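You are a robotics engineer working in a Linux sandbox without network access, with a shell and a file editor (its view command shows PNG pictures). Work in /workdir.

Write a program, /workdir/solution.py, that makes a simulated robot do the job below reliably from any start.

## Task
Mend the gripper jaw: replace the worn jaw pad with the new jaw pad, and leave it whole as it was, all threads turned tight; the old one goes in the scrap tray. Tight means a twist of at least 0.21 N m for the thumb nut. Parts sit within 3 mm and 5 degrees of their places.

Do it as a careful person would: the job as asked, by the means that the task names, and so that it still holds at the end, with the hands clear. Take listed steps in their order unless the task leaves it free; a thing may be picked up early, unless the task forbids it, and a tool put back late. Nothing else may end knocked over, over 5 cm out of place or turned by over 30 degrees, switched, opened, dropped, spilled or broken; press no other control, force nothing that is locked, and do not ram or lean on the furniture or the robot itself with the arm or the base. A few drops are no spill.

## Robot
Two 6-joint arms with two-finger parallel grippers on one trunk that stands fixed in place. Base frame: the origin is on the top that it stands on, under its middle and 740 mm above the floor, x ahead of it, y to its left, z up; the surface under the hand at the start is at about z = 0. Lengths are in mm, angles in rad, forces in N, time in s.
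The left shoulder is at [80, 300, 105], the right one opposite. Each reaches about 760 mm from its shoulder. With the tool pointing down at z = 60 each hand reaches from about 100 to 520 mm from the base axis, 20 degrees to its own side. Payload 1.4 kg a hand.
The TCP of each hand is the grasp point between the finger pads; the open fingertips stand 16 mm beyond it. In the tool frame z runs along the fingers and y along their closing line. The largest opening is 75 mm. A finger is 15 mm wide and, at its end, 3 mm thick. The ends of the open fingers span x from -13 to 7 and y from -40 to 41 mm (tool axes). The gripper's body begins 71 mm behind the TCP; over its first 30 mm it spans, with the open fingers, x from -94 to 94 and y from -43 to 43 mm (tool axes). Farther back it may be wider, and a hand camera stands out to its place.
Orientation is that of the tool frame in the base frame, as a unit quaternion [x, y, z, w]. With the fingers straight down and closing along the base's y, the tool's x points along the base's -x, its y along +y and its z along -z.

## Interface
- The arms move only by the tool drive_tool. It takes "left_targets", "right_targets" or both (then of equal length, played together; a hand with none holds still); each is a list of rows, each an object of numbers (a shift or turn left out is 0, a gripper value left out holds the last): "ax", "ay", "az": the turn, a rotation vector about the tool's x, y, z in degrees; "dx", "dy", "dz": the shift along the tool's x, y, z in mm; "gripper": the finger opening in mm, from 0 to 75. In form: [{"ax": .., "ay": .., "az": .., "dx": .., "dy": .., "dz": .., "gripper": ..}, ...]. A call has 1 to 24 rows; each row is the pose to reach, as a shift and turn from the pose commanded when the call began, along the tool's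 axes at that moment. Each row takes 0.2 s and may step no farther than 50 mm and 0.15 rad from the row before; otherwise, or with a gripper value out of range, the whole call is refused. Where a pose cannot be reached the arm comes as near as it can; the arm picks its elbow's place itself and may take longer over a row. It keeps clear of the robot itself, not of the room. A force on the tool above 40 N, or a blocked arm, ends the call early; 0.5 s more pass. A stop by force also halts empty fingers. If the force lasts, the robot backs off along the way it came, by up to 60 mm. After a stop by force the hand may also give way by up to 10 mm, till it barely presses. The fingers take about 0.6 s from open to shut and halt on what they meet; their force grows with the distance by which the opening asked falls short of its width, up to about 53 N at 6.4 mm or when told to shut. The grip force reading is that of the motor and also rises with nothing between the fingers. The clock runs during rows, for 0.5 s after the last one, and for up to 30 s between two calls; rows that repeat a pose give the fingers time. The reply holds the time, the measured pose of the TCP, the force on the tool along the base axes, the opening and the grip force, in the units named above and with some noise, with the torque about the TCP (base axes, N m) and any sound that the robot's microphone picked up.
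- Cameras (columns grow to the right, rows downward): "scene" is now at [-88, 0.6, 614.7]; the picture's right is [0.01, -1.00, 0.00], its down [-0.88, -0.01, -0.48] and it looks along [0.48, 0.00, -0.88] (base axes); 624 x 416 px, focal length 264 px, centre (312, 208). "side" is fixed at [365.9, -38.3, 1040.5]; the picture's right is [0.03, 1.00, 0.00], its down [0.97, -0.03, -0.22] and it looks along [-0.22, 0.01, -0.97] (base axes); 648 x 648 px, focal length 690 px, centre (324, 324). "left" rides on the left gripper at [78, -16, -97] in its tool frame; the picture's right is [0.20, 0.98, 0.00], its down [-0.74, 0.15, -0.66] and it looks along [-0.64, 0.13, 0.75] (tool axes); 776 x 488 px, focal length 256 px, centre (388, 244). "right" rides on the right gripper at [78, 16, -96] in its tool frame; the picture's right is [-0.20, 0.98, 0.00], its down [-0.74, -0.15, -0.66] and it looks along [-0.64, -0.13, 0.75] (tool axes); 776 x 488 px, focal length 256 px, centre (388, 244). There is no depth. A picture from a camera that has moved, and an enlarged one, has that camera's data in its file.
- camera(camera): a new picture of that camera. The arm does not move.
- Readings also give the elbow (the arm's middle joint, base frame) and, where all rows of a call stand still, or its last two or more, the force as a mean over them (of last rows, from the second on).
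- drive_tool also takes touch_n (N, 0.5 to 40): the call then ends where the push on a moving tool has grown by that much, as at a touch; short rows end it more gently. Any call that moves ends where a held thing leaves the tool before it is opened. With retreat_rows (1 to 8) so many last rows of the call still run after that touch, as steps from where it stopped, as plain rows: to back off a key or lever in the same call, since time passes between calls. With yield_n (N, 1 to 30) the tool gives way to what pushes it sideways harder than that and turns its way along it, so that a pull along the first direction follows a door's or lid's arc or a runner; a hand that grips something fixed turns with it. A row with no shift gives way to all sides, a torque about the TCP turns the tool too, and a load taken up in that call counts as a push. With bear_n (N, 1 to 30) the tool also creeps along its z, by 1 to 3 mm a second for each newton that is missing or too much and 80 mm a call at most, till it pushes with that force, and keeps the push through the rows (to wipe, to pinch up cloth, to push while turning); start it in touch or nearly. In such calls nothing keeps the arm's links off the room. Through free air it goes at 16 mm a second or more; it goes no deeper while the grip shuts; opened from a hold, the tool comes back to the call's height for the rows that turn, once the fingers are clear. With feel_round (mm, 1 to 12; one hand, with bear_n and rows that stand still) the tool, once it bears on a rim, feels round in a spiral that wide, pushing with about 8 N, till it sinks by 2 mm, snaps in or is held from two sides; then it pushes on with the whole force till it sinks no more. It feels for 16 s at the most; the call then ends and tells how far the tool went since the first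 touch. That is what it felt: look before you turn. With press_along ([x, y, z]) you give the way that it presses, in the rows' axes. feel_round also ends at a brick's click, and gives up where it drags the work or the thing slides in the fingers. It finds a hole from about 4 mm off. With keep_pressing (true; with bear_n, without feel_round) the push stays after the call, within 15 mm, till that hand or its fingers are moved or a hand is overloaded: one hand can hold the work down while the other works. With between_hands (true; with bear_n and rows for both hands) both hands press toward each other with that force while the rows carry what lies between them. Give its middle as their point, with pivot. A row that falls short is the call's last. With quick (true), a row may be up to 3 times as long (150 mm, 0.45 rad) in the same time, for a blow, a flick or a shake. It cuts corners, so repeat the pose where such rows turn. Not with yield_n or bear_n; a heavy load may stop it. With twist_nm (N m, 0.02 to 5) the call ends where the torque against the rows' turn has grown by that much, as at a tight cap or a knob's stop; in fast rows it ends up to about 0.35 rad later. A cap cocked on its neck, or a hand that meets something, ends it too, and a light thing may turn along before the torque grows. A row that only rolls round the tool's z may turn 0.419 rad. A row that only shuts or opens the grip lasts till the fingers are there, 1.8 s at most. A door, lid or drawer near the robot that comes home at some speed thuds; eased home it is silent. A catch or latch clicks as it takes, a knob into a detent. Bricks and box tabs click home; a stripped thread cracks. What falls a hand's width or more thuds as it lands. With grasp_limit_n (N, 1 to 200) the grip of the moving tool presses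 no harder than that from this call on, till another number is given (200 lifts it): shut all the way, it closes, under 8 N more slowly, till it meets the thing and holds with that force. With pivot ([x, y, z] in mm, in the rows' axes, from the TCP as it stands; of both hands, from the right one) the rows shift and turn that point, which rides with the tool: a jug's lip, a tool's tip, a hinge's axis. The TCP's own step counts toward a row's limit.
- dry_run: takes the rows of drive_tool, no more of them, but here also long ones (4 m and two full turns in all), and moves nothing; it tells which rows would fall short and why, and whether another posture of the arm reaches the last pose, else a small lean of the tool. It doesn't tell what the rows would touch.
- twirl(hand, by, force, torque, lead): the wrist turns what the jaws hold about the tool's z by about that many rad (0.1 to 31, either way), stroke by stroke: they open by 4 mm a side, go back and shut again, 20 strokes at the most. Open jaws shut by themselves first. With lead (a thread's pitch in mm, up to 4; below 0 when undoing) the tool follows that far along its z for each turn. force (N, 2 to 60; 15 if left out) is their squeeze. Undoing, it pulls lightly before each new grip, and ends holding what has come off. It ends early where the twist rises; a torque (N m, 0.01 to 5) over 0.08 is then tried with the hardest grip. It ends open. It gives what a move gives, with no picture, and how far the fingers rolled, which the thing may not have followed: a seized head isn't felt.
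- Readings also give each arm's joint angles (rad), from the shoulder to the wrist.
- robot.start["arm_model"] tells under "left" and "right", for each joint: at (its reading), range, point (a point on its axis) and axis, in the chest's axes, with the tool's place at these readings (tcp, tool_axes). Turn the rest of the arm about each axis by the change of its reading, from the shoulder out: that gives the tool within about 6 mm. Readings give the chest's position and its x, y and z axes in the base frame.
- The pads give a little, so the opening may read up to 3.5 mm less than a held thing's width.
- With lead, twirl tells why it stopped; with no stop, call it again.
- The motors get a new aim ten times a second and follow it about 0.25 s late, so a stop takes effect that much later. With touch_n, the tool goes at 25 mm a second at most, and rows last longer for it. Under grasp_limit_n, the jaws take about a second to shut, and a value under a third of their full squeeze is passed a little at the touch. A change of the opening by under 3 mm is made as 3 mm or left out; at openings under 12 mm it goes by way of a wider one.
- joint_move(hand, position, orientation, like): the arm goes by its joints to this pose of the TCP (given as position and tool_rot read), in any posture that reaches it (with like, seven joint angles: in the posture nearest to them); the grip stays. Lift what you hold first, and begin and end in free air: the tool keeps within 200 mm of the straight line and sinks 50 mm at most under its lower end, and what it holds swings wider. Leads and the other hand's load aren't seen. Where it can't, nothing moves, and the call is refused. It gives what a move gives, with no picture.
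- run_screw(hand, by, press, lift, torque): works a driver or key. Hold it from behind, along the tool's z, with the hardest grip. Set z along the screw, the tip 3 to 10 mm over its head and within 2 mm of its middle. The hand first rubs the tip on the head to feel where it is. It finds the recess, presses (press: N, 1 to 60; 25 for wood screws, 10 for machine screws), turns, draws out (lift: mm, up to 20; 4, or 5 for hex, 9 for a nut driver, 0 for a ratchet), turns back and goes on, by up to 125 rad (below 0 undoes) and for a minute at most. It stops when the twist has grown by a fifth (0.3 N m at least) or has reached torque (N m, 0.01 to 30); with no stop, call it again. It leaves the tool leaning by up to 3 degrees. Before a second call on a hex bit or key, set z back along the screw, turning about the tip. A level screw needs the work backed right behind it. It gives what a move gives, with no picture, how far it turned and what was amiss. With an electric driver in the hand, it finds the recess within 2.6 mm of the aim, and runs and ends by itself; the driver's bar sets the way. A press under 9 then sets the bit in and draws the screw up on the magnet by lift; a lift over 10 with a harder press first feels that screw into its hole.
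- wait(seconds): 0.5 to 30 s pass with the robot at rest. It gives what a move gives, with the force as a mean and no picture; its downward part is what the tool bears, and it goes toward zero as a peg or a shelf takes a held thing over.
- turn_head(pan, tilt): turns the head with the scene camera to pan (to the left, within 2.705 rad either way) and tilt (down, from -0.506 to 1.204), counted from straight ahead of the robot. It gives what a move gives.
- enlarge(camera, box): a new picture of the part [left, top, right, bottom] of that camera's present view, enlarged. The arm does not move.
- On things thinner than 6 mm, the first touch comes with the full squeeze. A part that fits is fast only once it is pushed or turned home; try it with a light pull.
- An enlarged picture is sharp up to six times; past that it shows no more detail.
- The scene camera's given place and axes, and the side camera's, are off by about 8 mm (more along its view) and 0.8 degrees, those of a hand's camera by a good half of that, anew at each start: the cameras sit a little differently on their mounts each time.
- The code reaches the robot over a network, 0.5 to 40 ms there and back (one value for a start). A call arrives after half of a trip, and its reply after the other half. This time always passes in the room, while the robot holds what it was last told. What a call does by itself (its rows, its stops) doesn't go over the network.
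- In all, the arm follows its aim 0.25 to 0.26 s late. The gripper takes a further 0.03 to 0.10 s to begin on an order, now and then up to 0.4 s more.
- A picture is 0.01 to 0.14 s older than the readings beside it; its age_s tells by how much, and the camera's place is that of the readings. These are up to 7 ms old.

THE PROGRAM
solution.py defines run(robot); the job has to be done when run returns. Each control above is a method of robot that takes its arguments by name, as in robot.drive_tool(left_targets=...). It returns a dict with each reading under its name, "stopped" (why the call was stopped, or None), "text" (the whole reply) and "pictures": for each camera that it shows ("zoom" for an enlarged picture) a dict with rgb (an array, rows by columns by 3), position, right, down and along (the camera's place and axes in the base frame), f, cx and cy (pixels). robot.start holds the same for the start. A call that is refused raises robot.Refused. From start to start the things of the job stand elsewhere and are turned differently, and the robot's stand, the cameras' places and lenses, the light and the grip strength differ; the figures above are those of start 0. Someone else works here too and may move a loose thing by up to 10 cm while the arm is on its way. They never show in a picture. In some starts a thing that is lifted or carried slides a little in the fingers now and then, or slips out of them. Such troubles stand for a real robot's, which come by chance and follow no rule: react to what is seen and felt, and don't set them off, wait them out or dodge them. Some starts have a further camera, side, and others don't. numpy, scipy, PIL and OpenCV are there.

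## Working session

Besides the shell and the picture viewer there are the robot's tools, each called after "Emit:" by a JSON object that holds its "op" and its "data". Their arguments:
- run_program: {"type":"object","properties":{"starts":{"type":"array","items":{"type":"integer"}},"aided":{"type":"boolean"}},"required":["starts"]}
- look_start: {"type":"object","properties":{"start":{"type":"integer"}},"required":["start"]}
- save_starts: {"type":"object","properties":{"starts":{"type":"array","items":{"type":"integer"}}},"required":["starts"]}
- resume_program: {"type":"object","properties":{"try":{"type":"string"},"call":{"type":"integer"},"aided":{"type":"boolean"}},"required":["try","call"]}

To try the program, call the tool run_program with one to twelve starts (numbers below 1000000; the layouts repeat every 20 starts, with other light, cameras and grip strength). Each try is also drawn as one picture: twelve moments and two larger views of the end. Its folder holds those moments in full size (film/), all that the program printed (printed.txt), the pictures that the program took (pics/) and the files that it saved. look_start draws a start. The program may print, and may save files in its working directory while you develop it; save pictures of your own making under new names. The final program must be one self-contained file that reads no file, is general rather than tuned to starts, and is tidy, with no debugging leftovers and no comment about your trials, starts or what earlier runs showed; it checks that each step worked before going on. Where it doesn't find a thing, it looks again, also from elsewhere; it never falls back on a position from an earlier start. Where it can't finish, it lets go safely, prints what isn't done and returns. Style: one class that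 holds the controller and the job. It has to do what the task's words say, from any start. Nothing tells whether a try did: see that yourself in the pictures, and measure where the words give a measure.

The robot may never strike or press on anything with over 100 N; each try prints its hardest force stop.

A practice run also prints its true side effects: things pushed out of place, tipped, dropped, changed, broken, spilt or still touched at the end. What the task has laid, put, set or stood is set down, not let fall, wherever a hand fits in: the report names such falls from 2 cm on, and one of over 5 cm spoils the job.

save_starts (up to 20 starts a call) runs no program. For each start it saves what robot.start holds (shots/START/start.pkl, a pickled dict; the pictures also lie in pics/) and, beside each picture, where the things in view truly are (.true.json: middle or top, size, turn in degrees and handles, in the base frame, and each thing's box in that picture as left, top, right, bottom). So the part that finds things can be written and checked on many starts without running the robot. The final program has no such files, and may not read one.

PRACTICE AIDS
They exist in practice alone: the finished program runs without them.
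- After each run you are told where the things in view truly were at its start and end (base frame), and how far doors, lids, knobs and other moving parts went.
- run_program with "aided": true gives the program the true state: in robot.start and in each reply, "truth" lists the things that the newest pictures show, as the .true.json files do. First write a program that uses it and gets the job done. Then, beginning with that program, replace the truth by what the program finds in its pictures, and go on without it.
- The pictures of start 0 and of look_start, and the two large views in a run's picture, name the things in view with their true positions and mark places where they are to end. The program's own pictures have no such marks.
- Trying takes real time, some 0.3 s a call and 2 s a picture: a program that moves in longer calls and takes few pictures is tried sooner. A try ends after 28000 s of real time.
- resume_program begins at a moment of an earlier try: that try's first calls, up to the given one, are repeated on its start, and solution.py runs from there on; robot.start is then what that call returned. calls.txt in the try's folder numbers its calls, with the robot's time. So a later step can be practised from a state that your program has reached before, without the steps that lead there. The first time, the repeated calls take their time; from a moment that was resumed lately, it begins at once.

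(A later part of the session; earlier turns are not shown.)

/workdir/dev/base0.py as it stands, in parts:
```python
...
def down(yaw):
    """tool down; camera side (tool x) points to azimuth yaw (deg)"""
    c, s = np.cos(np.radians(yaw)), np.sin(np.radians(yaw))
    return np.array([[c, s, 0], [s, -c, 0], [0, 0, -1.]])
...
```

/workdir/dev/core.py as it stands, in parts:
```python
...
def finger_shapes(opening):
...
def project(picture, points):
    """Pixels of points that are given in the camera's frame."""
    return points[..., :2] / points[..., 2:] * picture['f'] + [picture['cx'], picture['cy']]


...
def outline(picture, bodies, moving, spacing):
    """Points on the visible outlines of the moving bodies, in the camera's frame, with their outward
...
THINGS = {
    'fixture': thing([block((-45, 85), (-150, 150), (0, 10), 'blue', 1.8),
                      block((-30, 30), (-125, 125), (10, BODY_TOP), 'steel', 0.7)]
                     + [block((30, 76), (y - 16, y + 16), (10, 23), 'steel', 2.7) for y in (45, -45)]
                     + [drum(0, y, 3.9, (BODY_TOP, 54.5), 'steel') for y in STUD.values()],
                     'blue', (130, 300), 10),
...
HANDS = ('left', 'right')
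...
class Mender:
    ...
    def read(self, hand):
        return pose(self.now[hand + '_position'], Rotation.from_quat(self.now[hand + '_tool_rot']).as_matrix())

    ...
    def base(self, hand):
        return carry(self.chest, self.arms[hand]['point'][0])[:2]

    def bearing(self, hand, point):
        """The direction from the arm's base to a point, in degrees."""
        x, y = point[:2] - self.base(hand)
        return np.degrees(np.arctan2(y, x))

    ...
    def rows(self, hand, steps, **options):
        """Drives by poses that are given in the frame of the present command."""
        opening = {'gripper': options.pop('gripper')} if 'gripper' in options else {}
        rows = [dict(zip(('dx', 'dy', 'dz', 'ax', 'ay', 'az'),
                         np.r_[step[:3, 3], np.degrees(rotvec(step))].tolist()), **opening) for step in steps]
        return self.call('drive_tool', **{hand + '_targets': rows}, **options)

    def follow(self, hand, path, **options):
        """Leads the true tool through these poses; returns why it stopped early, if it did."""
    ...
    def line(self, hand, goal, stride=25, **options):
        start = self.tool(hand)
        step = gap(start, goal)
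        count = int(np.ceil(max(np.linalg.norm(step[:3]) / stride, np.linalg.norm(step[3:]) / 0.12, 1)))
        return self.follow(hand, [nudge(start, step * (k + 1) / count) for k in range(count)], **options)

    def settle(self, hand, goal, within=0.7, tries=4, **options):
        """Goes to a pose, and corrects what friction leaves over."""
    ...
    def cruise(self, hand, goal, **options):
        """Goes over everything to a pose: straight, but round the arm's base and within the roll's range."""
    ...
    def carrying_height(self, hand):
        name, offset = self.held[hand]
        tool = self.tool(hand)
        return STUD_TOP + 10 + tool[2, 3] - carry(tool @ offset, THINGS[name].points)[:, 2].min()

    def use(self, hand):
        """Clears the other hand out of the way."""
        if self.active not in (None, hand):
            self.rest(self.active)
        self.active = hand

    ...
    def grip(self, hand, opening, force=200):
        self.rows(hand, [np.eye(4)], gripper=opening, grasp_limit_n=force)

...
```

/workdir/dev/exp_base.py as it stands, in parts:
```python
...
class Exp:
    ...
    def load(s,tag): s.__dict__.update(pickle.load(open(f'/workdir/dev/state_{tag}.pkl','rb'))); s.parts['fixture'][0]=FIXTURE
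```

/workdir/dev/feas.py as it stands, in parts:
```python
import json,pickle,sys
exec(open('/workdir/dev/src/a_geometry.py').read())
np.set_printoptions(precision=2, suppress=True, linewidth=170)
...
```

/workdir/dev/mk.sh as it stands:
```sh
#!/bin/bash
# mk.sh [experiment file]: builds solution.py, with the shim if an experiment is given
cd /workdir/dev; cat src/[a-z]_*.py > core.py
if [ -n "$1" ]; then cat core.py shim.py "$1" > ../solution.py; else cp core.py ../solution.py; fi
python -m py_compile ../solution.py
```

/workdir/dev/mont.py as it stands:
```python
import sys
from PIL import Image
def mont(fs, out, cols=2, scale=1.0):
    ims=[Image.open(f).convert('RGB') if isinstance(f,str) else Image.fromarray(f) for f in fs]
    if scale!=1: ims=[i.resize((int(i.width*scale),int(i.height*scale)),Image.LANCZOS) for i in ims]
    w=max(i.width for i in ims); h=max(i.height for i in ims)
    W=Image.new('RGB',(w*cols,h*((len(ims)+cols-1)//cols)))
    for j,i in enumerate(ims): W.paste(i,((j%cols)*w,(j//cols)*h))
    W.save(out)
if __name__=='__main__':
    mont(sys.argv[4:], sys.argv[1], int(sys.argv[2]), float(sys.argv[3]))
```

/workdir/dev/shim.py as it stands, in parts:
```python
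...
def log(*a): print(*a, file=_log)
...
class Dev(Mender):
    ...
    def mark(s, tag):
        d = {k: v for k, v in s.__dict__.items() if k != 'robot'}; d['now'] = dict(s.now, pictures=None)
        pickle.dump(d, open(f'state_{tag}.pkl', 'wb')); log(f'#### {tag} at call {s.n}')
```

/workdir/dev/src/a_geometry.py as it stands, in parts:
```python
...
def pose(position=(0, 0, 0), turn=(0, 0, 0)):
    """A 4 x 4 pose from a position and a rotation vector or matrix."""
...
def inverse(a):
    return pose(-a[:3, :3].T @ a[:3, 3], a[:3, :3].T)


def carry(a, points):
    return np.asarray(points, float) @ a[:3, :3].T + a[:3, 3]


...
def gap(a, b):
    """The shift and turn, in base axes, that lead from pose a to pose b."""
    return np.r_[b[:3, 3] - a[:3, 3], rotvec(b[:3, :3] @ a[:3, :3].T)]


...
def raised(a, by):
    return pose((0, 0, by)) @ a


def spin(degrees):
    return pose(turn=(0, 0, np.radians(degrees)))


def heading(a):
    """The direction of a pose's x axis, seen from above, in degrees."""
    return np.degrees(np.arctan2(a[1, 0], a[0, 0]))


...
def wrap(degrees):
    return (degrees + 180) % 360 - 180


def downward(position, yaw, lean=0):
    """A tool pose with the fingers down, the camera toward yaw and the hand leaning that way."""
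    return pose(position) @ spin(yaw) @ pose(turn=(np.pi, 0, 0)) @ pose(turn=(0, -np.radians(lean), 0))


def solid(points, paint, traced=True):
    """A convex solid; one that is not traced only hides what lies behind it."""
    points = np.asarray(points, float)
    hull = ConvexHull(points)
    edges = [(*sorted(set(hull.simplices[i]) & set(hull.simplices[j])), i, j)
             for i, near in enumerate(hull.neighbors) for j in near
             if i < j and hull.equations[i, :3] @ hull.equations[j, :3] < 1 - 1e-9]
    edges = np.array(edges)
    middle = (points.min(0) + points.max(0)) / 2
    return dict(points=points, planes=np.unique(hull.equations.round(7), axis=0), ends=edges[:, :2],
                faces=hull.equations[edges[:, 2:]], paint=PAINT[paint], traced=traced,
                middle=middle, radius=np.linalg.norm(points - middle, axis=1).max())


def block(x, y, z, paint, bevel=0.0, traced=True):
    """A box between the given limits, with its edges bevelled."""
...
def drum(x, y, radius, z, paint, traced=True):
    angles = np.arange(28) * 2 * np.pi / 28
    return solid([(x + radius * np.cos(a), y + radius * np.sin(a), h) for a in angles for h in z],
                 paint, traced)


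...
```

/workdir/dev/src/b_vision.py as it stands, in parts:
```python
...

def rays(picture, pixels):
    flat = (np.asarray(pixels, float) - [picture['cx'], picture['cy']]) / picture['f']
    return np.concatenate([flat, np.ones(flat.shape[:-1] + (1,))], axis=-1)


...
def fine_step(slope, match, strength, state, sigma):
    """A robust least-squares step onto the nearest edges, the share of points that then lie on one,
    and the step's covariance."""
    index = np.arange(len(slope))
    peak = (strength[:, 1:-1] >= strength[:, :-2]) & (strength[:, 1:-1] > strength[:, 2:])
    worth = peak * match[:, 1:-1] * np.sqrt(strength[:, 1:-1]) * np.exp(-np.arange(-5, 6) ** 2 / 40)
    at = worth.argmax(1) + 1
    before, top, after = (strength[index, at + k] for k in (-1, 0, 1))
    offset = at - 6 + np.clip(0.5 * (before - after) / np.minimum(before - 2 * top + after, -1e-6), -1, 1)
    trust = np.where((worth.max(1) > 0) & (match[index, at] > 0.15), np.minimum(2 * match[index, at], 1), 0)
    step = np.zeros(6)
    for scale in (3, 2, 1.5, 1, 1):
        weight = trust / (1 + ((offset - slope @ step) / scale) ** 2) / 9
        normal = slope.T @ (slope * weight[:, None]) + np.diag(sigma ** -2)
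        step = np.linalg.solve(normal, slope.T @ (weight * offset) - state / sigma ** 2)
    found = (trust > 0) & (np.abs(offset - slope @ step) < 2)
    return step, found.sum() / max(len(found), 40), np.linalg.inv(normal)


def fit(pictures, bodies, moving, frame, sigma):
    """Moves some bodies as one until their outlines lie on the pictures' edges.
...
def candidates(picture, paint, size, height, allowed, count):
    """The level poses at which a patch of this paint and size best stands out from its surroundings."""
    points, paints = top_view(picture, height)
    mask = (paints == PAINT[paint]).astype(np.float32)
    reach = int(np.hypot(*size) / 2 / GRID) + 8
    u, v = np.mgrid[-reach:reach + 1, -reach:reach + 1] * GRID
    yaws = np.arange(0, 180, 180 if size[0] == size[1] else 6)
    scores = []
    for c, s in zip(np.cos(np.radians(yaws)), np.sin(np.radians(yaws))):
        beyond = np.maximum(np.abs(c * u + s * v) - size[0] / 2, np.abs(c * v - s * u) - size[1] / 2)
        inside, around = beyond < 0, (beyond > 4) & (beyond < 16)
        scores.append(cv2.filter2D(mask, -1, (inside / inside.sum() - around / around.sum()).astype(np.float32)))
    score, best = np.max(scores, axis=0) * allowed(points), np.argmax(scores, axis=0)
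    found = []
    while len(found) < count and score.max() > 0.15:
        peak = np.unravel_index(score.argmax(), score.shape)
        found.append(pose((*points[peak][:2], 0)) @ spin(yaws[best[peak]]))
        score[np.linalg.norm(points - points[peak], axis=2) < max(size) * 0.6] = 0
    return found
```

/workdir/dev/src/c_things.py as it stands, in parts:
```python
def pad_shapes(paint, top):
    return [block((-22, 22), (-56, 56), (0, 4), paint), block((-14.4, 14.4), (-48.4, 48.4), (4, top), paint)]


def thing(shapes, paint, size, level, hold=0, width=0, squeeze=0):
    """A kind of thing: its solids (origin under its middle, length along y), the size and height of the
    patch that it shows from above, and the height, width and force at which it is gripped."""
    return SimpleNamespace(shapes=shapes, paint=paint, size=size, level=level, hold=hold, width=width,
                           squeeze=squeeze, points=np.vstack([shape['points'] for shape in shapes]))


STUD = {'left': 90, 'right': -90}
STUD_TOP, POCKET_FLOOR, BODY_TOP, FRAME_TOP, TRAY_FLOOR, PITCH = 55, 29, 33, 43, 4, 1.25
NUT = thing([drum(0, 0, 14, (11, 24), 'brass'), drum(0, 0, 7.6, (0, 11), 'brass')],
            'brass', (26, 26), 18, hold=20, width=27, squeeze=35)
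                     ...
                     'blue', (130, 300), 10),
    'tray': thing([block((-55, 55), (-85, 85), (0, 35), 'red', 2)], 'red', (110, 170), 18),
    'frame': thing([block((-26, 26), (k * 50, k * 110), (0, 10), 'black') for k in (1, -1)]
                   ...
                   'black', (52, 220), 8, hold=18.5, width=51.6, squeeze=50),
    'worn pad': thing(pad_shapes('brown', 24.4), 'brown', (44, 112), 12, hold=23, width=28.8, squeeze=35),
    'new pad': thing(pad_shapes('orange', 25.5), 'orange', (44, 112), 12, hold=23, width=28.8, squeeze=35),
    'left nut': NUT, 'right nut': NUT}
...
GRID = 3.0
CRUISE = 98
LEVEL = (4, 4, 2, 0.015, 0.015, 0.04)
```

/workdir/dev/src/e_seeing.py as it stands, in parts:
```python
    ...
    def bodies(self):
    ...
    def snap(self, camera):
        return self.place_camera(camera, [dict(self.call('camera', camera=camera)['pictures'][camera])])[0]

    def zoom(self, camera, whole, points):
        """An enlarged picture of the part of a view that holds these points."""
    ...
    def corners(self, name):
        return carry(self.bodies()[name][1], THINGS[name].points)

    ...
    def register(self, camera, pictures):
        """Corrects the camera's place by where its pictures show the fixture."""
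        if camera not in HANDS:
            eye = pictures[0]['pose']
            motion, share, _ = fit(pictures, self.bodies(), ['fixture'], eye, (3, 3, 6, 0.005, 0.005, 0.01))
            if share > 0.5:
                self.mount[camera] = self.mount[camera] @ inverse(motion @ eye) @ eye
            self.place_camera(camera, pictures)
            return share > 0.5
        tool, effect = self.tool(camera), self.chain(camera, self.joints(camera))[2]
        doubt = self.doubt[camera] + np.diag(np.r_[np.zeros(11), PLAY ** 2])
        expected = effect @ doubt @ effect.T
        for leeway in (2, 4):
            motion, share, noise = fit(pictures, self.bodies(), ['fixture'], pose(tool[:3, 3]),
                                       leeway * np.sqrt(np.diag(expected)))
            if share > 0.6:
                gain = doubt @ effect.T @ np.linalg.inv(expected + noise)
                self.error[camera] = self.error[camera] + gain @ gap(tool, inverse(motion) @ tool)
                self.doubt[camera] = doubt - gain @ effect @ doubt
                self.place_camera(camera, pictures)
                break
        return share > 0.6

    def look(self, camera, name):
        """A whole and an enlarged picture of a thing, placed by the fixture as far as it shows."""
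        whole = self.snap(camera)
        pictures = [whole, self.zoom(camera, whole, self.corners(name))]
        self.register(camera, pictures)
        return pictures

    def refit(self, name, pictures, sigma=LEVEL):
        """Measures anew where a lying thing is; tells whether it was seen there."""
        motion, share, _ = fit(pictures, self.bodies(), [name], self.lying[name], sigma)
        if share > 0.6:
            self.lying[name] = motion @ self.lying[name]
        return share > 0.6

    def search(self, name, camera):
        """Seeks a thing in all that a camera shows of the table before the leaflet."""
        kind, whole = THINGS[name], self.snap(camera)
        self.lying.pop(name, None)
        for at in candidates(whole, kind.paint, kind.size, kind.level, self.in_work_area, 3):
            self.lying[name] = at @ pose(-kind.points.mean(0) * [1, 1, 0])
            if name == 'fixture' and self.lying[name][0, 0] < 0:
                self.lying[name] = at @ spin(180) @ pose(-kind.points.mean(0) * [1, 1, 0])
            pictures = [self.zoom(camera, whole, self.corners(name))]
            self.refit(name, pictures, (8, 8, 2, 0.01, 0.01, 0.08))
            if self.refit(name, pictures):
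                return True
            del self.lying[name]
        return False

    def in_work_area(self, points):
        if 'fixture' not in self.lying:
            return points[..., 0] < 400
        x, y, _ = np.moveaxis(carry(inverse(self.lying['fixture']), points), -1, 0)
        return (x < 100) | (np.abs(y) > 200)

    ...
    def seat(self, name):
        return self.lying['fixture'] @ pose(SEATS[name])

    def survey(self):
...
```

View /tmp/a.png

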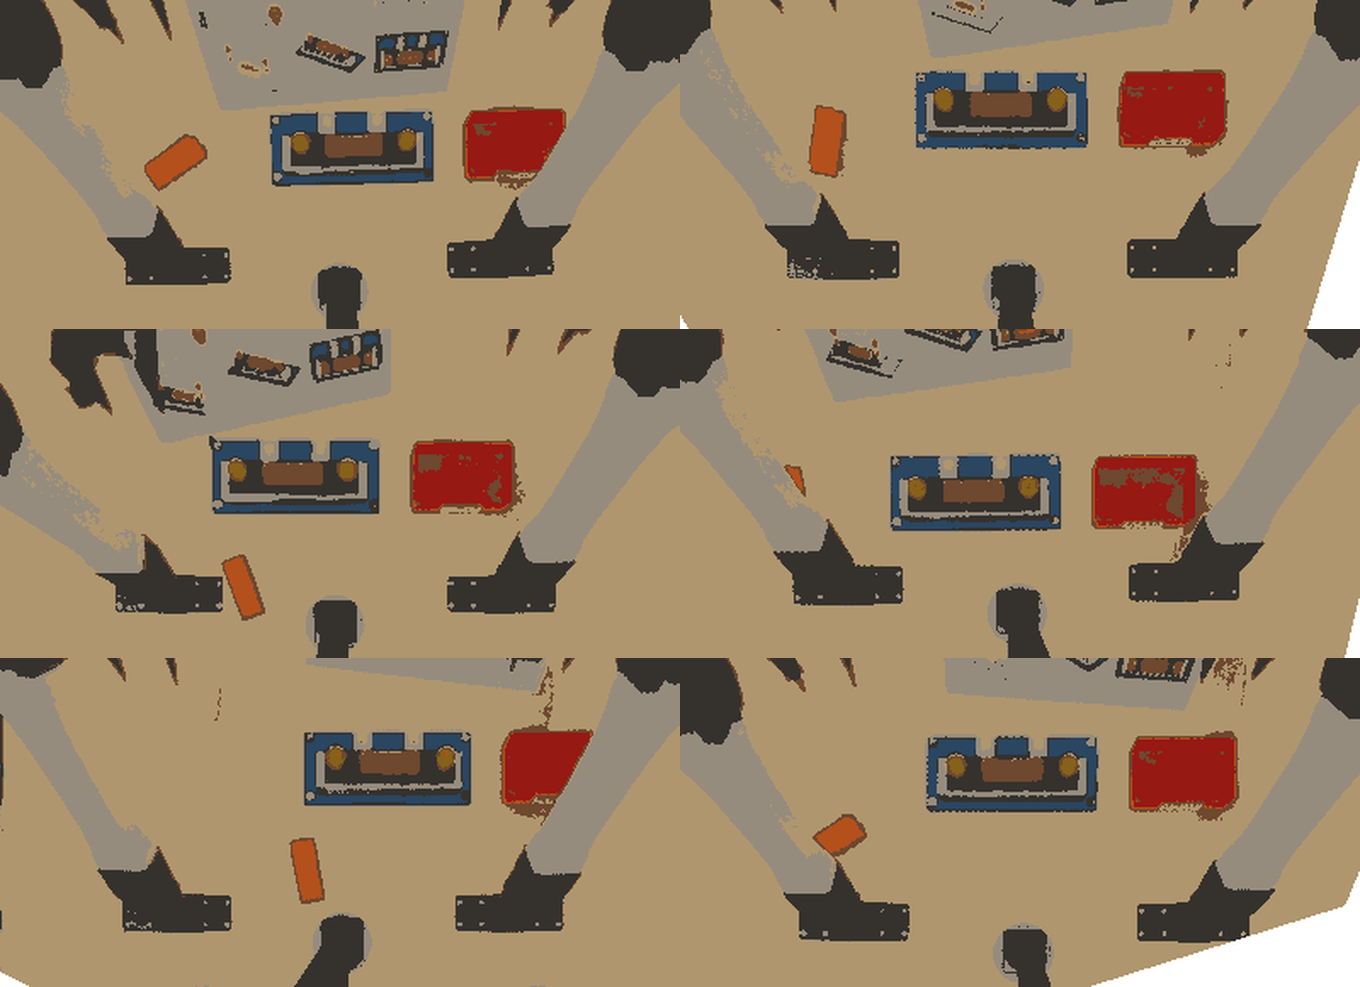

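```bash
cd /workdir/dev; cat > vf.py <<'E'
"""vf.py RUN scale cols n[:k][w] ... : shows saved fits (zoom picture; w = whole) with outlines; r = raw"""
import sys,glob,pickle
from core import *
from mont import mont
np.set_printoptions(precision=2, suppress=True, linewidth=170)
def loadfit(f):
    ps,b,mv,fr,sg,m,sh,tr=pickle.load(open(f,'rb'))
    for p in ps: p['rgb']=cv2.imdecode(p['rgb'],1)
    b={k:(finger_shapes(w) if k in HANDS else THINGS[k].shapes,a) for k,(a,w) in b.items()}
    return ps,b,mv,fr,sg,m,sh,tr
def overlay(p,b,mv,col=(0,255,0)):
    im=p['rgb'].copy(); X,n,c=outline(p,b,mv,5)
    for u in project(p,X): cv2.circle(im,tuple(((u-.5)*16).astype(int)),12,col,-1,cv2.LINE_AA,4)
    return im
if __name__=='__main__':
    run=sys.argv[1]; ims=[]
    for a in sys.argv[4:]:
        r=run
        if '/' in a: r,a=a.split('/')
        t=a.rstrip('wr'); n,k=(t.split(':')+['*'])[:2]
        f=sorted(glob.glob(f'/workdir/runs/{r}/fit_{int(n):04d}_{k}_*'))[-1]
        ps,b,mv,fr,sg,m,sh,tr=loadfit(f); b={k:(s,m@x if k in mv else x) for k,(s,x) in b.items()}
        p=ps[0] if 'w' in a else ps[-1]
        im=p['rgb'].copy() if 'r' in a else overlay(p,b,mv)
        cv2.putText(im,f.split('/')[-1][4:-4]+' %.2f'%sh,(5,18),0,.6,(255,255,0),2); ims.append(im)
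    mont(ims,'/tmp/a.png',int(sys.argv[3]),float(sys.argv[2]))
E
python vf.py 011_start9 0.9 2 39 41 011_start7/63 25 011_start0/25 011_start7/46
```

```text
(no output)
```

View /tmp/a.png

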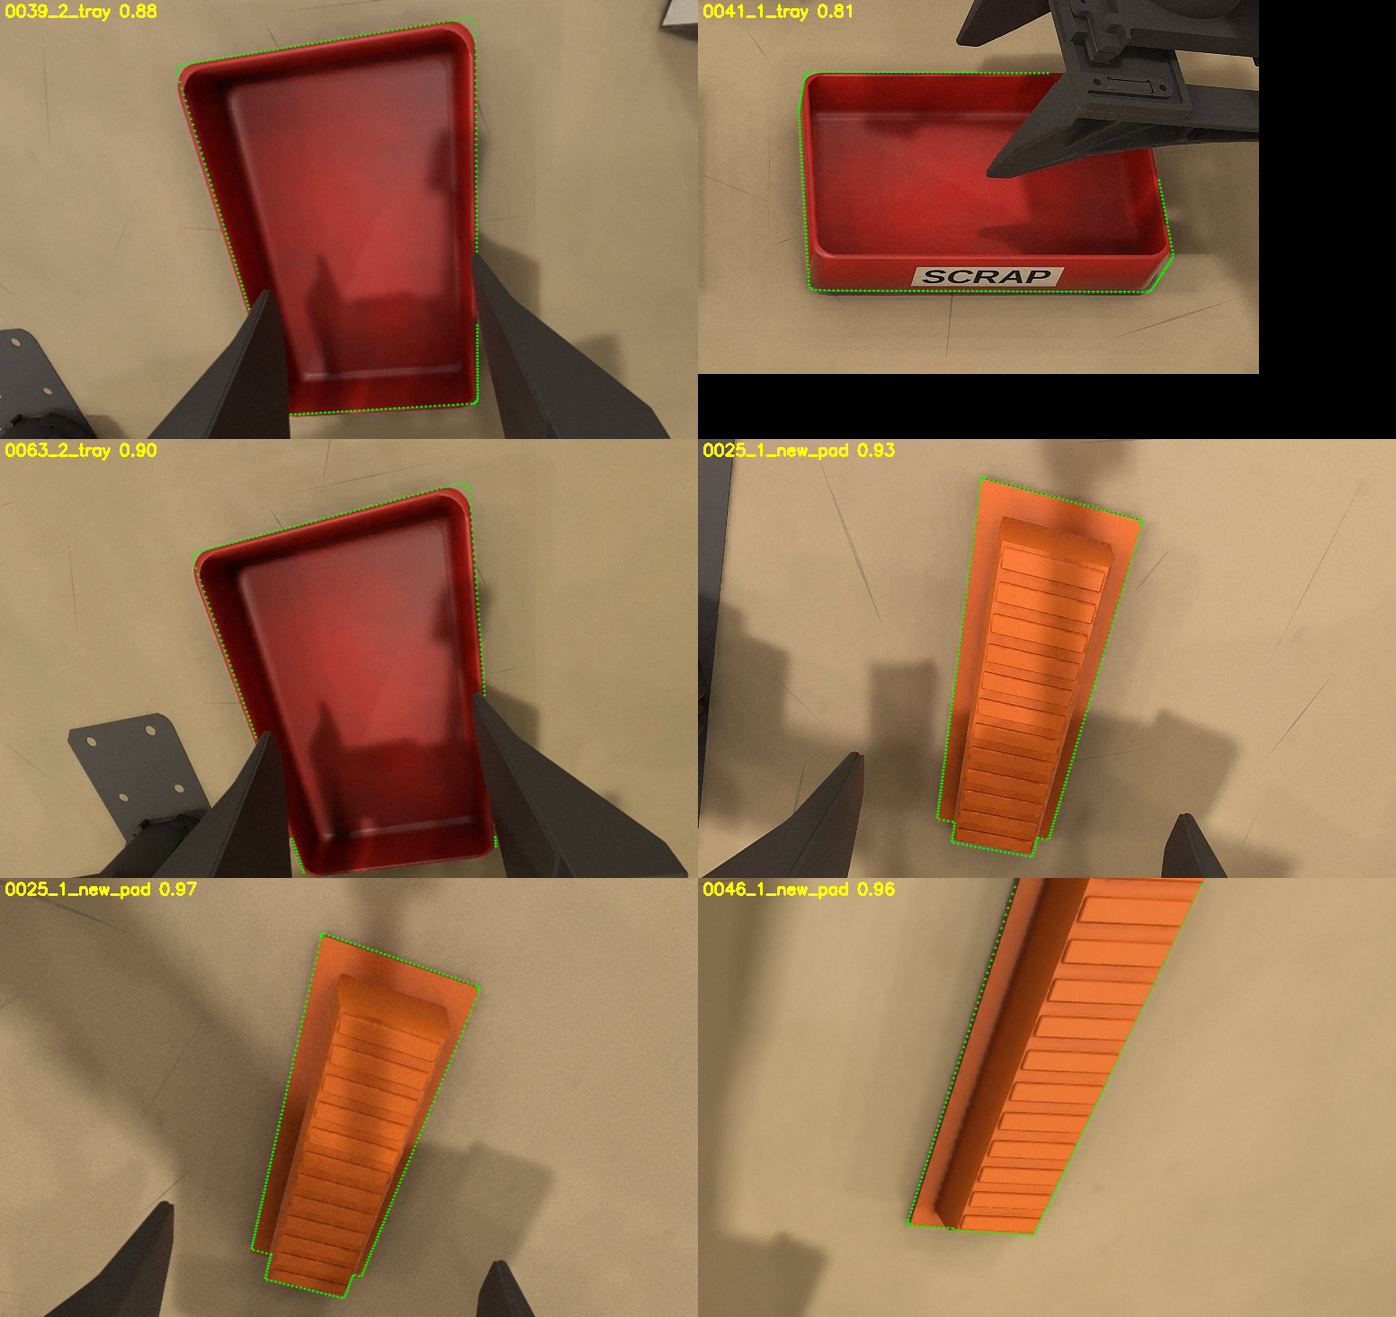

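```bash
cd /workdir/dev/src; python - <<'E'
s=open('c_things.py').read()
s=s.replace('''def pad_shapes(paint, top):
    return [block((-22, 22), (-56, 56), (0, 4), paint), block((-14.4, 14.4), (-48.4, 48.4), (4, top), paint)]
''','''def pad_shapes(paint):
    return [block((-22, 22), (-56, 56), (0, 4), paint), block((-14.4, 14.4), (-48.4, 48.4), (4, 24.4), paint),
            block((-13, 13), (-46.5, 46.5), (24.4, 26), paint)]
''').replace("pad_shapes('brown', 24.4)","pad_shapes('brown')").replace("pad_shapes('orange', 25.5)","pad_shapes('orange')")
s=s.replace("""thing([block((-55, 55), (-85, 85), (0, 35), 'red', 2)], 'red', (110, 170), 18),""",
"""thing([solid(np.vstack([drum(x, y, 9, (0, 35), 'red')['points'] for x in (-46, 46) for y in (-76, 76)]),
                         'red')], 'red', (110, 170), 18),""")
open('c_things.py','w').write(s)
s=open('b_vision.py').read()
s=s.replace("max(len(found), 40)","max(len(found), 60)").replace("< max(size) * 0.6] = 0","< max(size) * 0.8] = 0")
open('b_vision.py','w').write(s)
s=open('e_seeing.py').read()
a=s.index("    def search("); b=s.index("    def in_work_area")
s=s[:a]+'''    def search(self, name, camera):
        """Seeks a thing in all that a camera shows of the table before the leaflet."""
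        kind, whole = THINGS[name], self.snap(camera)
        self.lying.pop(name, None)
        for at in candidates(whole, kind.paint, kind.size, kind.level, self.in_work_area, 3):
            middle = (kind.points.min(0) + kind.points.max(0)) / 2
            self.lying[name] = at @ spin(180 * (at[0, 0] < 0)) @ pose(-middle * [1, 1, 0])
            pictures = [self.zoom(camera, whole, self.corners(name))]
            depth = 10 if name == 'fixture' else 4
            self.refit(name, pictures, (9, 9, depth, 0.015, 0.015, 0.08))
            if self.refit(name, pictures) and shows(whole, self.corners(name)):
                return True
            del self.lying[name]
        return False

'''+s[b:]
s=s.replace("motion, share, _ = fit(pictures, self.bodies(), ['fixture'], eye, (3, 3, 6, 0.005, 0.005, 0.01))","motion, share, _ = fit(pictures, self.bodies(), ['fixture'], eye, (6, 6, 10, 0.008, 0.008, 0.012))")
s=s.replace("""        if share > 0.6:
            self.lying[name] = motion @ self.lying[name]
        return share > 0.6
""","""        if share > 0.55:
            self.lying[name] = motion @ self.lying[name]
        return share > 0.55
""")
open('e_seeing.py','w').write(s)
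s=open('b_vision.py').read()
s=s.replace('''def rays(picture''','''def shows(picture, points):
    ahead = carry(inverse(picture['pose']), points)
    pixels = project(picture, ahead)
    return (ahead[:, 2] > 0).all() and (pixels > 0).all() and (pixels < picture['rgb'].shape[1::-1]).all()


def rays(picture''')
open('b_vision.py','w').write(s)
E
cat > f_handling.py <<'E'
    # ---- Handling

    def comfort(self, hand, tool, lift):
        return min(self.ease(hand, tool), self.ease(hand, raised(tool, lift)) + 0.05)

    def facing(self, hand, name, at, grasp):
        """Of the poses that look alike for this thing, the one that the hand reaches best with this grasp."""
        turns = range(0, 360, 30) if THINGS[name] is NUT else (0, 180)
        options = [at @ spin(turn) for turn in turns]
        ease = [min(self.comfort(hand, option @ grasp, 35), 0.3)
                + 0.01 * np.cos(np.radians(heading(option @ grasp) - self.bearing(hand, at[:3, 3]) - 180))
                for option in options]
        return options[int(np.argmax(ease))], max(ease)

    def plan(self, name, goal, hands):
        """The hand and grasp that best reach both the thing and its goal, and how easily they do."""
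        best = (-np.inf,)
        for hand in hands:
            for lean in (0,) if THINGS[name] is NUT else (0, 10, -10, 20, -20, 28):
                grasp = downward((0, 0, THINGS[name].hold), 90, lean)
                start, ease = self.facing(hand, name, self.lying[name], grasp)
                ease = min(ease, self.facing(hand, name, goal, grasp)[1], 0.2) - abs(lean) / 300
                best = max(best, (ease, hand, start, grasp), key=lambda option: option[0])
        return best

    def free_spot(self, name, hands, near):
        """A clear place on the table, close to a point, where one of these hands can set a thing down."""
        floor = np.ones((300, 600), np.uint8)
        outlines = [self.corners(other)[:, :2] for other in self.lying if other != name]
        outlines += [drum(0, 0, 50, (0, 1), 'black')['points'][:, :2]]
        outlines += [self.base(hand) + [[-40, -105], [-40, 105], [40, 105], [40, -105]] for hand in HANDS]
        for points in outlines:
            cv2.fillConvexPoly(floor, cv2.convexHull(((points + [100, 600])[:, ::-1] / 2).astype(np.int32)), 0)
        clear = 2 * cv2.distanceTransform(floor, cv2.DIST_L2, 5)
        width, length = THINGS[name].size
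        cover = np.array([(x, y, 0) for x in np.linspace(-width, width, 3) / 2
                          for y in np.linspace(-length, length, 9) / 2])
        spots = []
        for yaw in (0,) if THINGS[name] is NUT else (0, 30, -30, 60, -60):
            for x in np.arange(70, self.lying['fixture'][0, 3] + 1, 10):
                for y in np.arange(-440, 441, 10):
                    cells = ((carry(spin(yaw), cover)[:, :2] + [x + 100, y + 600]) / 2).astype(int)
                    room = clear[cells[:, 0], cells[:, 1]].min()
                    if room > 12:
                        cost = np.hypot(x - near[0], y - near[1]) + abs(yaw) + 6 * max(0, 35 - room)
                        spots.append((cost, x, y, yaw))
        grasp = downward((0, 0, THINGS[name].hold), 90)
        for _, x, y, yaw in sorted(spots)[:400]:
            spot = pose((x, y, 0)) @ spin(yaw)
            if any(self.facing(hand, name, spot, grasp)[1] > 0.1 for hand in hands):
                return spot
        raise RuntimeError(f'there is no room to lay the {name} aside')

    def gripped(self, hand, name):
        return abs(self.width(hand) - THINGS[name].width) < 3

    def take_hold(self, hand, name):
        """Notes a thing as held: midway between the fingers and square to them."""
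        self.held[hand] = (name, squared(inverse(self.tool(hand)) @ self.lying.pop(name)))

    def holding(self, hand):
        name, offset = self.held[hand]
        return self.tool(hand) @ offset

    def check_hold(self, hand, slide=2.5):
        """Measures anew how the thing sits in the fingers; tells whether it is still there."""
        name, offset = self.held[hand]
        if not self.gripped(hand, name):
            return False
        pictures = self.look(hand, name)
        for slide in (slide, 8):
            self.held[hand] = (name, squared(offset))
            motion, share, _ = fit(pictures, self.bodies(), [name], self.holding(hand),
                                   (0.4, slide, slide, slide / 50, 0.003, 0.003))
            if share > 0.6:
                self.held[hand] = (name, inverse(self.tool(hand)) @ motion @ self.holding(hand))
                return True
        return False

    def pick(self, hand, name, grasp):
        """Grips a lying thing, looking at it on the way; tells whether it is in the fingers."""
        self.use(hand)
        self.cruise(hand, raised(self.lying[name] @ grasp, 42), gripper=min(THINGS[name].width + 24, 70))
        for height, sigma in ((20, (8, 8, 4, 0.03, 0.03, 0.06)), (0, LEVEL), (0, LEVEL)):
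            if not self.refit(name, self.look(hand, name), sigma):
                self.rise(hand, CRUISE)
                return False
            self.settle(hand, raised(self.lying[name] @ grasp, height), 1 + height / 10, 3, touch_n=20)
        self.grip(hand, 0, THINGS[name].squeeze)
        if not self.gripped(hand, name):
            self.grip(hand, min(THINGS[name].width + 24, 70))
            self.rise(hand, CRUISE)
            return False
        self.take_hold(hand, name)
        return True

    def press(self, hand, force, path=((0, 0, 0),) * 6):
        """Bears down with a force while shifting by these offsets."""
        axes = self.tool(hand)[:3, :3]
        return self.rows(hand, [pose(np.array(shift) @ axes) for shift in path], bear_n=force,
                         press_along=(-axes[2]).tolist())

    def hover(self, hand, goal, within, tries=3):
        """Brings the held thing to a pose by sight; tells whether it is still held."""
        for _ in range(tries):
            if not self.check_hold(hand):
                return False
            miss = gap(self.holding(hand), goal)
            if np.linalg.norm(miss[:3]) < within and np.linalg.norm(miss[3:]) < within / 50:
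                break
            self.settle(hand, goal @ inverse(self.held[hand][1]), within * 0.7)
        return self.gripped(hand, self.held[hand][0])

    def bring(self, hand, goal):
        """Carries the held thing over its goal; returns the goal as the hand will meet it."""
        name, offset = self.held[hand]
        self.rise(hand, self.carrying_height(hand))
        if not self.check_hold(hand):
            return None
        goal = self.facing(hand, name, goal, inverse(self.held[hand][1]))[0]
        above = goal @ inverse(self.held[hand][1])
        self.cruise(hand, raised(above, STUD_TOP + 10 - goal[2, 3]))
        return goal if self.gripped(hand, name) else None

    def let_go(self, hand):
        name, _ = self.held[hand]
        self.lying[name] = self.holding(hand)
        del self.held[hand]
        self.grip(hand, min(THINGS[name].width + 18, 70))

    def set_down(self, hand, goal):
        """Lowers the held thing till the table or tray bears it; tells whether it got there."""
        goal = self.bring(hand, goal)
        if goal is None or not self.check_hold(hand):
            return False
        self.line(hand, raised(goal, 12) @ inverse(self.held[hand][1]))
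        if not self.hover(hand, raised(goal, 10), 3, 2):
            return False
        self.press(hand, 3)
        self.let_go(hand)
        self.rise(hand, CRUISE)
        return True

E
cat >> a_geometry.py <<'E'
E
python - <<'E'
s=open('/workdir/dev/src/a_geometry.py').read()
s=s.replace('''def solid(points''','''def squared(offset):
    """The nearest pose in the tool's frame that lies midway between the fingers, its x along their line."""
    up = offset[:3, 2] * [1, 0, 1] / np.linalg.norm(offset[[0, 2], 2])
    across = np.array([0, np.copysign(1, offset[1, 0]), 0])
    return pose(offset[:3, 3] * [1, 0, 1], np.column_stack([across, np.cross(up, across), up]))


def solid(points''')
open('/workdir/dev/src/a_geometry.py','w').write(s)
E
cat > g_nuts.py <<'E'
    # ---- The thumb nuts

    def on_stud(self, side, height, roll):
        """The tool's pose for a nut at this height of a stud, rolled from the middle of its range."""
        point = carry(self.lying['fixture'], (0, STUD[side], height + NUT.hold))
        return downward(point, self.bearing(side, point) + 180 + roll)

    def nut_height(self, side):
        """Looks at a nut on its stud and tells how high it is, or None where it is not there."""
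        name = side + ' nut'
        pictures = self.look(side, name)
        self.lying[name] = raised(self.seat(name), self.lying[name][2, 3] - FRAME_TOP)
        for leeway in (1.5, 6):
            if self.refit(name, pictures, (0.7, 0.7, leeway, 0.01, 0.01, 0.001)):
                return self.lying[name][2, 3]
        return None

    def embrace(self, side, roll):
        """Centres the open fingers on a nut on its stud; tells how high the nut is."""
        for _ in range(3):
            height = self.nut_height(side)
            if height is None:
                raise RuntimeError(f'the {side} nut is not seen on its stud')
            goal = self.on_stud(side, height, roll)
            miss = np.linalg.norm(gap(self.tool(side), goal)[:3])
            self.settle(side, goal, 1, 3)
            if miss < 8:
                break
        return height

    def stroke(self, side, height, roll, by, **options):
        """Turns the gripped nut about its stud, following the thread."""
        count = int(np.ceil(abs(by) / 8.1))
        return self.follow(side, [self.on_stud(side, height + PITCH * turned / 360, roll + turned)
                                  for turned in by * np.arange(1, count + 1) / count], **options)

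    def roll_back(self, side, roll):
        self.grip(side, 46)
        tool = self.tool(side)
        by = roll - wrap(heading(tool) - self.bearing(side, tool[:3, 3]) - 180)
        count = int(np.ceil(abs(by) / 20))
        self.rows(side, [spin(-by * (k + 1) / count) for k in range(count)])

    def unscrew(self, side):
        """Undoes a nut stroke by stroke, till a light pull lifts it off."""
        name = side + ' nut'
        self.use(side)
        for roll in (SWEEP, -SWEEP):
            self.cruise(side, self.on_stud(side, CRUISE - NUT.hold, roll), gripper=46)
            self.look(side, 'fixture')
        for _ in range(24):
            height = self.embrace(side, -SWEEP)
            self.grip(side, 0, NUT.squeeze)
            self.stroke(side, height, -SWEEP, 2 * SWEEP)
            self.lying[name] = raised(self.lying[name], PITCH * SWEEP / 180)
            if height > THREAD_START - 1.5:
                start = self.tool(side)
                self.line(side, raised(start, 12), stride=2, touch_n=9)
                rise = self.tool(side)[2, 3] - start[2, 3]
                self.lying[name] = raised(self.lying[name], rise if rise > 6 else 0)
                if rise > 6 and self.gripped(side, name):
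                    self.lying[name] = self.tool(side) @ inverse(downward((0, 0, NUT.hold), 90))
                    self.take_hold(side, name)
                    return
                self.line(side, start)
            self.roll_back(side, -SWEEP)
        raise RuntimeError(f'the {side} nut does not come off')

E
sed -i 's/^CRUISE = 98$/CRUISE = 98\nSWEEP = 97\nTHREAD_START = 49.7/' c_things.py
cat > /workdir/dev/x2.py <<'E'
def run(robot):
    s=Dev(robot)
    s.survey(); s.mark('survey')
    F=s.lying['fixture']
    for side in HANDS:
        s.unscrew(side); s.mark('off_'+side)
        spot=s.free_spot(side+' nut',[side],carry(F,(-90,2*STUD[side],0))); log('spot',spot[:3,3])
        log('set',s.set_down(side,spot))
    s.mark('nuts')
    spot=s.free_spot('frame',HANDS,carry(F,(-100,0,0))); log('spot',spot[:3,3],heading(spot))
    ease,hand,s.lying['frame'],grasp=s.plan('frame',spot,HANDS); log(ease,hand,grasp)
    log('pick',s.pick(hand,'frame',grasp)); s.mark('frame_held')
    log('set',s.set_down(hand,spot)); s.mark('frame')
    goal=raised(s.lying['tray'],TRAY_FLOOR)
    ease,hand,s.lying['worn pad'],grasp=s.plan('worn pad',goal,HANDS); log(ease,hand,grasp)
    log('pick',s.pick(hand,'worn pad',grasp))
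    log('set',s.set_down(hand,goal)); s.mark('scrap')
    ease,hand,s.lying['new pad'],grasp=s.plan('new pad',s.seat('new pad'),HANDS); log(ease,hand,grasp)
    log('pick',s.pick(hand,'new pad',grasp))
    goal=s.bring(hand,s.seat('new pad'))
    s.hover(hand,raised(goal,10),1); s.goal=goal; s.mark('pad_over')
E
/workdir/dev/mk.sh x2.py
```

```text
(no output)
```

Emit:
{"op": "run_program", "data": {"starts": [0,9], "aided": true}}

```text
start 0: the program ran to its end; ended at 474 s after 391 calls; force stops 0; side effects: jaw pad is still touched; picture: runs/012_start0/film.png
truly, at the start (base frame, mm): new jaw pad middle [252.0, 298.0, 13.0], turned -57.0 degrees; clamp frame middle [250.0, -30.0, 38.0], turned -90.0 degrees; thumb nut middle [250.0, 60.0, 55.0], turned -90.0 degrees; thumb nut middle [250.0, -120.0, 55.0], turned -90.0 degrees; worn jaw pad middle [250.0, -30.0, 42.0], turned -90.0 degrees; jaw scrap top [260.0, -320.0, 4.0], turned -90.0 degrees; scrap tray middle [260.0, -320.0, 18.0], turned -90.0 degrees; marker pen middle [620.0, 440.0, 9.0], turned -75.0 degrees; leaflet middle [455.0, 8.0, 133.0], turned -86.0 degrees; folding rule middle [620.0, -510.0, 17.0], turned -97.0 degrees
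truly, at the end (base frame, mm): new jaw pad middle [250.0, -29.0, 55.0], turned -90.0 degrees; clamp frame middle [136.0, -32.0, 5.0], turned -91.0 degrees; thumb nut middle [160.0, 148.0, 12.0], turned 25.0 degrees; thumb nut middle [161.0, -216.0, 12.0], turned -99.0 degrees; worn jaw pad middle [268.0, -322.0, 17.0], turned 90.0 degrees; jaw scrap top [260.0, -320.0, 4.0], turned -90.0 degrees; scrap tray middle [260.0, -320.0, 18.0], turned -90.0 degrees; leaflet middle [455.0, 8.0, 133.0], turned -86.0 degrees; folding rule middle [620.0, -510.0, 17.0], turned -97.0 degrees

start 9: the program ran to its end; ended at 467 s after 392 calls; force stops 0; side effects: jaw pad is still touched; jaw pad worn is still touched; picture: runs/012_start9/film.png
truly, at the start (base frame, mm): new jaw pad middle [189.0, 351.0, 13.0], turned 102.0 degrees; clamp frame middle [300.0, 120.0, 38.0], turned -90.0 degrees; thumb nut middle [300.0, 210.0, 55.0], turned -90.0 degrees; thumb nut middle [300.0, 30.0, 55.0], turned -90.0 degrees; worn jaw pad middle [300.0, 120.0, 42.0], turned -90.0 degrees; jaw scrap top [310.0, -170.0, 4.0], turned -90.0 degrees; scrap tray middle [310.0, -170.0, 18.0], turned -90.0 degrees; leaflet middle [588.0, 84.0, 133.0], turned -105.0 degrees; folding rule middle [670.0, -360.0, 17.0], turned -97.0 degrees; marker pen middle [670.0, 590.0, 9.0], turned -75.0 degrees
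truly, at the end (base frame, mm): new jaw pad middle [300.0, 121.0, 55.0], turned -90.0 degrees; clamp frame middle [156.0, 95.0, 5.0], turned -90.0 degrees; thumb nut middle [205.0, 243.0, 12.0], turned -104.0 degrees; thumb nut middle [207.0, -56.0, 12.0], turned -54.0 degrees; worn jaw pad middle [204.0, -450.0, 91.0], turned 132.0 degrees; jaw scrap top [310.0, -170.0, 4.0], turned -90.0 degrees; leaflet middle [588.0, 84.0, 133.0], turned -105.0 degrees; scrap tray middle [310.0, -170.0, 18.0], turned -90.0 degrees
```

```bash
cd /workdir/runs; grep -v '^ *\[\|^[0-9]* t[0-9]' 012_start0/log.txt; grep -v '^ *\[\|^[0-9]* t[0-9]' 012_start9/log.txt
```

```text
#### survey at call 17
#### off_left at call 139
spot [160. 150.   0.]
set True
#### off_right at call 276
spot [ 170. -210.    0.]
set True
#### nuts at call 288
spot [140. -30.   0.] 0.0
0.2 left [[ 0.   1.   0.   0. ]
pick True
#### frame_held at call 306
set True
#### frame at call 323
0.2 right [[ 0.  1.  0.  0.]
pick True
set True
#### scrap at call 359
0.2 left [[ 0.  1.  0.  0.]
pick True
#### pad_over at call 391
#### survey at call 17
#### off_left at call 119
spot [210. 250.   0.]
set True
#### off_right at call 293
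spot [210. -50.   0.]
set True
#### nuts at call 309
spot [160. 100.   0.] 0.0
0.2 left [[ 0.   1.   0.   0. ]
pick True
#### frame_held at call 321
set True
#### frame at call 338
0.16666666666666669 right [[ 0.    1.    0.    0.  ]
pick True
set False
#### scrap at call 368
0.2 left [[ 0.  1.  0.  0.]
pick True
#### pad_over at call 392
```

```bash
cd /workdir/runs; for k in 0 9; do ls -l --time-style=full-iso 012_start$k/state_* | awk '{print $7,$9}'; ls 012_start$k/fit_* | sed 's/.*fit_\([0-9]*\).*/\1/' | sort -u | wc -l; done; sed -n '/#### frame at/,/#### scrap/p' 012_start9/log.txt | cut -c1-260 | sed 's/^ *//'
```

```text
14:42:12.941493562 012_start0/state_frame.pkl
14:41:57.476643954 012_start0/state_frame_held.pkl
14:41:38.704985844 012_start0/state_nuts.pkl
14:38:33.360796385 012_start0/state_off_left.pkl
14:41:24.327128563 012_start0/state_off_right.pkl
14:43:16.603086267 012_start0/state_pad_over.pkl
14:42:47.701068778 012_start0/state_scrap.pkl
14:35:47.714721681 012_start0/state_survey.pkl
65
14:42:39.186687275 012_start9/state_frame.pkl
14:42:25.393796908 012_start9/state_frame_held.pkl
14:42:10.403854138 012_start9/state_nuts.pkl
14:38:27.098172549 012_start9/state_off_left.pkl
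14:41:54.384012788 012_start9/state_off_right.pkl
14:43:39.987850115 012_start9/state_pad_over.pkl
14:43:06.279495343 012_start9/state_scrap.pkl
14:35:45.260954104 012_start9/state_survey.pkl
74
#### frame at call 338
0.16666666666666669 right [[ 0.    1.    0.    0.  ]
[ 0.98 -0.   -0.17  0.  ]
[-0.17  0.   -0.98 23.  ]
[ 0.    0.    0.    1.  ]]
339 t411 line<rise<cruise l x1  at [162.85  99.96 115.7 ] yaw 90 F [-0.8, 2.3, -2.2] M [-0.06, -0.03, -0.02] w 69.7 
340 t416 cruise<rest<use l x24  at [218.35 447.28 114.09] yaw -140 F [3.7, 2.6, 1.8] M [-0.01, 0.08, -0.07] w 69.7 
341 t417 cruise<rest<use l x2  at [198.31 464.68 115.  ] yaw -130 F [-2.9, -1.0, -0.9] M [-0.08, -0.11, -0.08] w 69.7 
342 t422 cruise<pick<run r x24 {'g': 52.8} at [287.3   18.83  98.26] yaw -101 F [-2.5, -4.8, -2.0] M [0.04, -0.07, -0.04] w 53.1 
343 t424 cruise<pick<run r x5 {'g': 52.8} at [305.19 125.93  95.34] yaw -90 F [-5.5, -9.1, -3.3] M [0.08, -0.09, 0.01] w 53.1 
[345] fit fixture share 0.90 moved [ 6.91  8.39 13.82] [ 2.18 -1.37 -0.24] sd [0.24 0.37 0.23]
[345] fit worn pad share 0.94 moved [ 0.1  -3.48  3.31] [ 1.   -0.84  0.28] sd [0.78 3.   2.36] centre [305.14 121.69  45.31] tilt [-0.84 -1.  ] yaw -179.9 TRUE ([300.0, 120.0, 42.0], -90.0, 0)
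346 t425 line<settle<pick r x1 {'touch_n': 20} at [302.29 119.49  70.6 ] yaw -90 F [3.9, 8.7, 2.3] M [-0.09, -0.02, -0.08] w 53.1 
347 t426 line<settle<pick r x1 {'touch_n': 20} at [304.68 122.37  74.88] yaw -89 F [2.9, 3.0, 1.1] M [-0.05, 0.01, 0.05] w 53.1 
[349] fit fixture share 0.92 moved [-1.94 -6.29 -8.56] [-1.72  0.87 -0.19] sd [0.21 0.19 0.22]
[349] fit worn pad share 0.86 moved [-0.34  1.73 -0.64] [-2.41 -1.69 -0.52] sd [0.11 0.26 0.42] centre [304.42 123.97  44.66] tilt [-2.53  1.43] yaw 179.7 TRUE ([300.0, 120.0, 42.0], -90.0, 0)
350 t428 line<settle<pick r x2 {'touch_n': 20} at [305.35 125.54  60.88] yaw -90 F [-0.6, 0.4, 0.8] M [0.0, 0.06, 0.01] w 53.1 
351 t429 line<settle<pick r x1 {'touch_n': 20} at [303.79 124.16  54.7 ] yaw -90 F [-4.1, -6.9, -1.9] M [0.04, 0.0, 0.03] w 53.1 
[353] fit fixture share 0.89 moved [-0.94 -0.04 -1.75] [-0.19  0.04  0.18] sd [0.12 0.2  0.18]
[353] fit worn pad share 0.93 moved [-0.36 -0.1   0.2 ] [-1.2   0.32 -0.55] sd [0.1  0.19 0.25] centre [304.15 124.15  44.84] tilt [-2.19  2.65] yaw 179.2 TRUE ([300.0, 120.0, 42.0], -90.0, 0)
354 t430 line<settle<pick r x1 {'touch_n': 20} at [303.82 124.62  52.76] yaw -90 F [-2.5, -5.6, -1.6] M [0.01, 0.01, 0.01] w 53.1 
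355 t430 line<settle<pick r x1 {'touch_n': 20} at [304.28 125.06  54.98] yaw -91 F [0.2, -0.5, -0.4] M [0.01, -0.01, 0.02] w 53.1 
356 t432 grip<pick<run r x1 {'grasp_limit_n': 35, 'g': 0} at [303.38 124.92  54.19] yaw -91 F [2.7, 4.9, 1.3] M [-0.02, 0.04, -0.01] w 28.5 
pick True
357 t433 line<rise<bring r x2  at [318.87 153.33  97.25] yaw -90 F [-3.3, -6.4, -4.6] M [0.71, -0.3, 0.0] w 28.5 
[359] fit fixture share 0.59 moved [5.69 0.07 1.44] [0.22 0.6  0.24] sd [0.43 1.57 1.34]
[359] fit fixture share 0.60 moved [ 6.37 -0.32  1.64] [0.25 1.06 0.22] sd [0.53 2.99 2.53]
[359] fit worn pad share 0.90 moved [ 1.28  4.17 -5.56] [ 2.01 -0.07  0.47] sd [0.09 0.23 0.31] centre [316.32 156.78  81.35] tilt [-6.62 -7.17] yaw 178.4 TRUE ([310.0, 140.0, 70.0], -90.0, 6)
360 t434 line<rise<cruise r x1  at [319.12 163.1   94.84] yaw -90 F [-3.7, -8.1, -5.7] M [0.9, -0.47, 0.01] w 28.5 right hand out of reach, approached as far as the arm can: row 1 (row 1: joint 4 at its end (1 is at the shoulder); short by 8.0 mm and 0.0 rad)
361 t434 line<rise<cruise r x1  at [318.67 162.41  75.66] yaw -90 F [-8.6, -18.6, -9.3] M [1.29, -0.53, 0.07] w 28.5 right hand out of reach, approached as far as the arm can: row 1 (row 1: joint 4 at its end (1 is at the shoulder); short by 6.0 mm and 0.0 rad
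362 t435 line<rise<cruise r x2  at [318.74 162.54  76.92] yaw -90 F [-5.2, -11.3, -9.6] M [0.97, -0.44, 0.03] w 28.5 right hand out of reach, approached as far as the arm can: row 1 (row 1: joint 4 at its end (1 is at the shoulder); short by 11.0 mm and 0.0 ra
363 t438 cruise<bring<set_down r x13  at [ 300.52 -204.65  155.74] yaw -91 F [3.1, 1.1, 1.8] M [-0.01, 0.08, -0.04] w 28.5 
[365] fit fixture share 0.02 moved [-8.58 -0.28 -0.91] [-0.45  1.26  0.99] sd [2.59 2.32 2.61]
[365] fit fixture share 0.03 moved [ 0.4  -1.03 -1.31] [-0.84  0.06 -0.11] sd [6.82 4.5  5.01]
[365] fit worn pad share 0.59 moved [0.69 0.73 0.82] [ 2.88 -0.03 -0.02] sd [0.11 0.4  0.32] centre [ 299.65 -204.37  141.02] tilt [5.77 4.88] yaw 179.1 TRUE ([307.0, -199.0, 149.0], -90.0, 7)
[365] fit worn pad share 0.64 moved [ 0.59 -0.16 -0.82] [-0.19  0.05  0.18] sd [0.12 0.29 0.4 ] centre [ 299.56 -204.56  139.3 ] tilt [5.83 7.93] yaw 179.0 TRUE ([307.0, -199.0, 149.0], -90.0, 7)
366 t440 line<set_down<run r x6  at [ 321.02 -174.98   36.84] yaw -91 F [3.9, 2.1, 0.9] M [-0.15, -0.01, -0.06] w 28.3 
[368] fit fixture share 0.00 moved [0. 0. 0.] [0. 0. 0.] sd [3.35 2.54 2.69]
[368] fit fixture share 0.00 moved [0. 0. 0.] [0. 0. 0.] sd [6.7  5.08 5.38]
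[368] fit worn pad share 0.52 moved [0.   2.67 2.8 ] [-0.18  0.    0.05] sd [0.32 1.15 0.82] centre [ 320.46 -170.3    23.32] tilt [2.14 1.59] yaw 179.1 TRUE ([312.0, -179.0, 19.0], -90.0, 5)
[368] fit worn pad share 0.48 moved [0.05 3.25 2.66] [-0.53  0.01  0.04] sd [0.35 1.25 0.93] centre [ 320.5  -169.64   23.18] tilt [2.15 1.94] yaw 179.1 TRUE ([312.0, -179.0, 19.0], -90.0, 5)
set False
#### scrap at call 368
```

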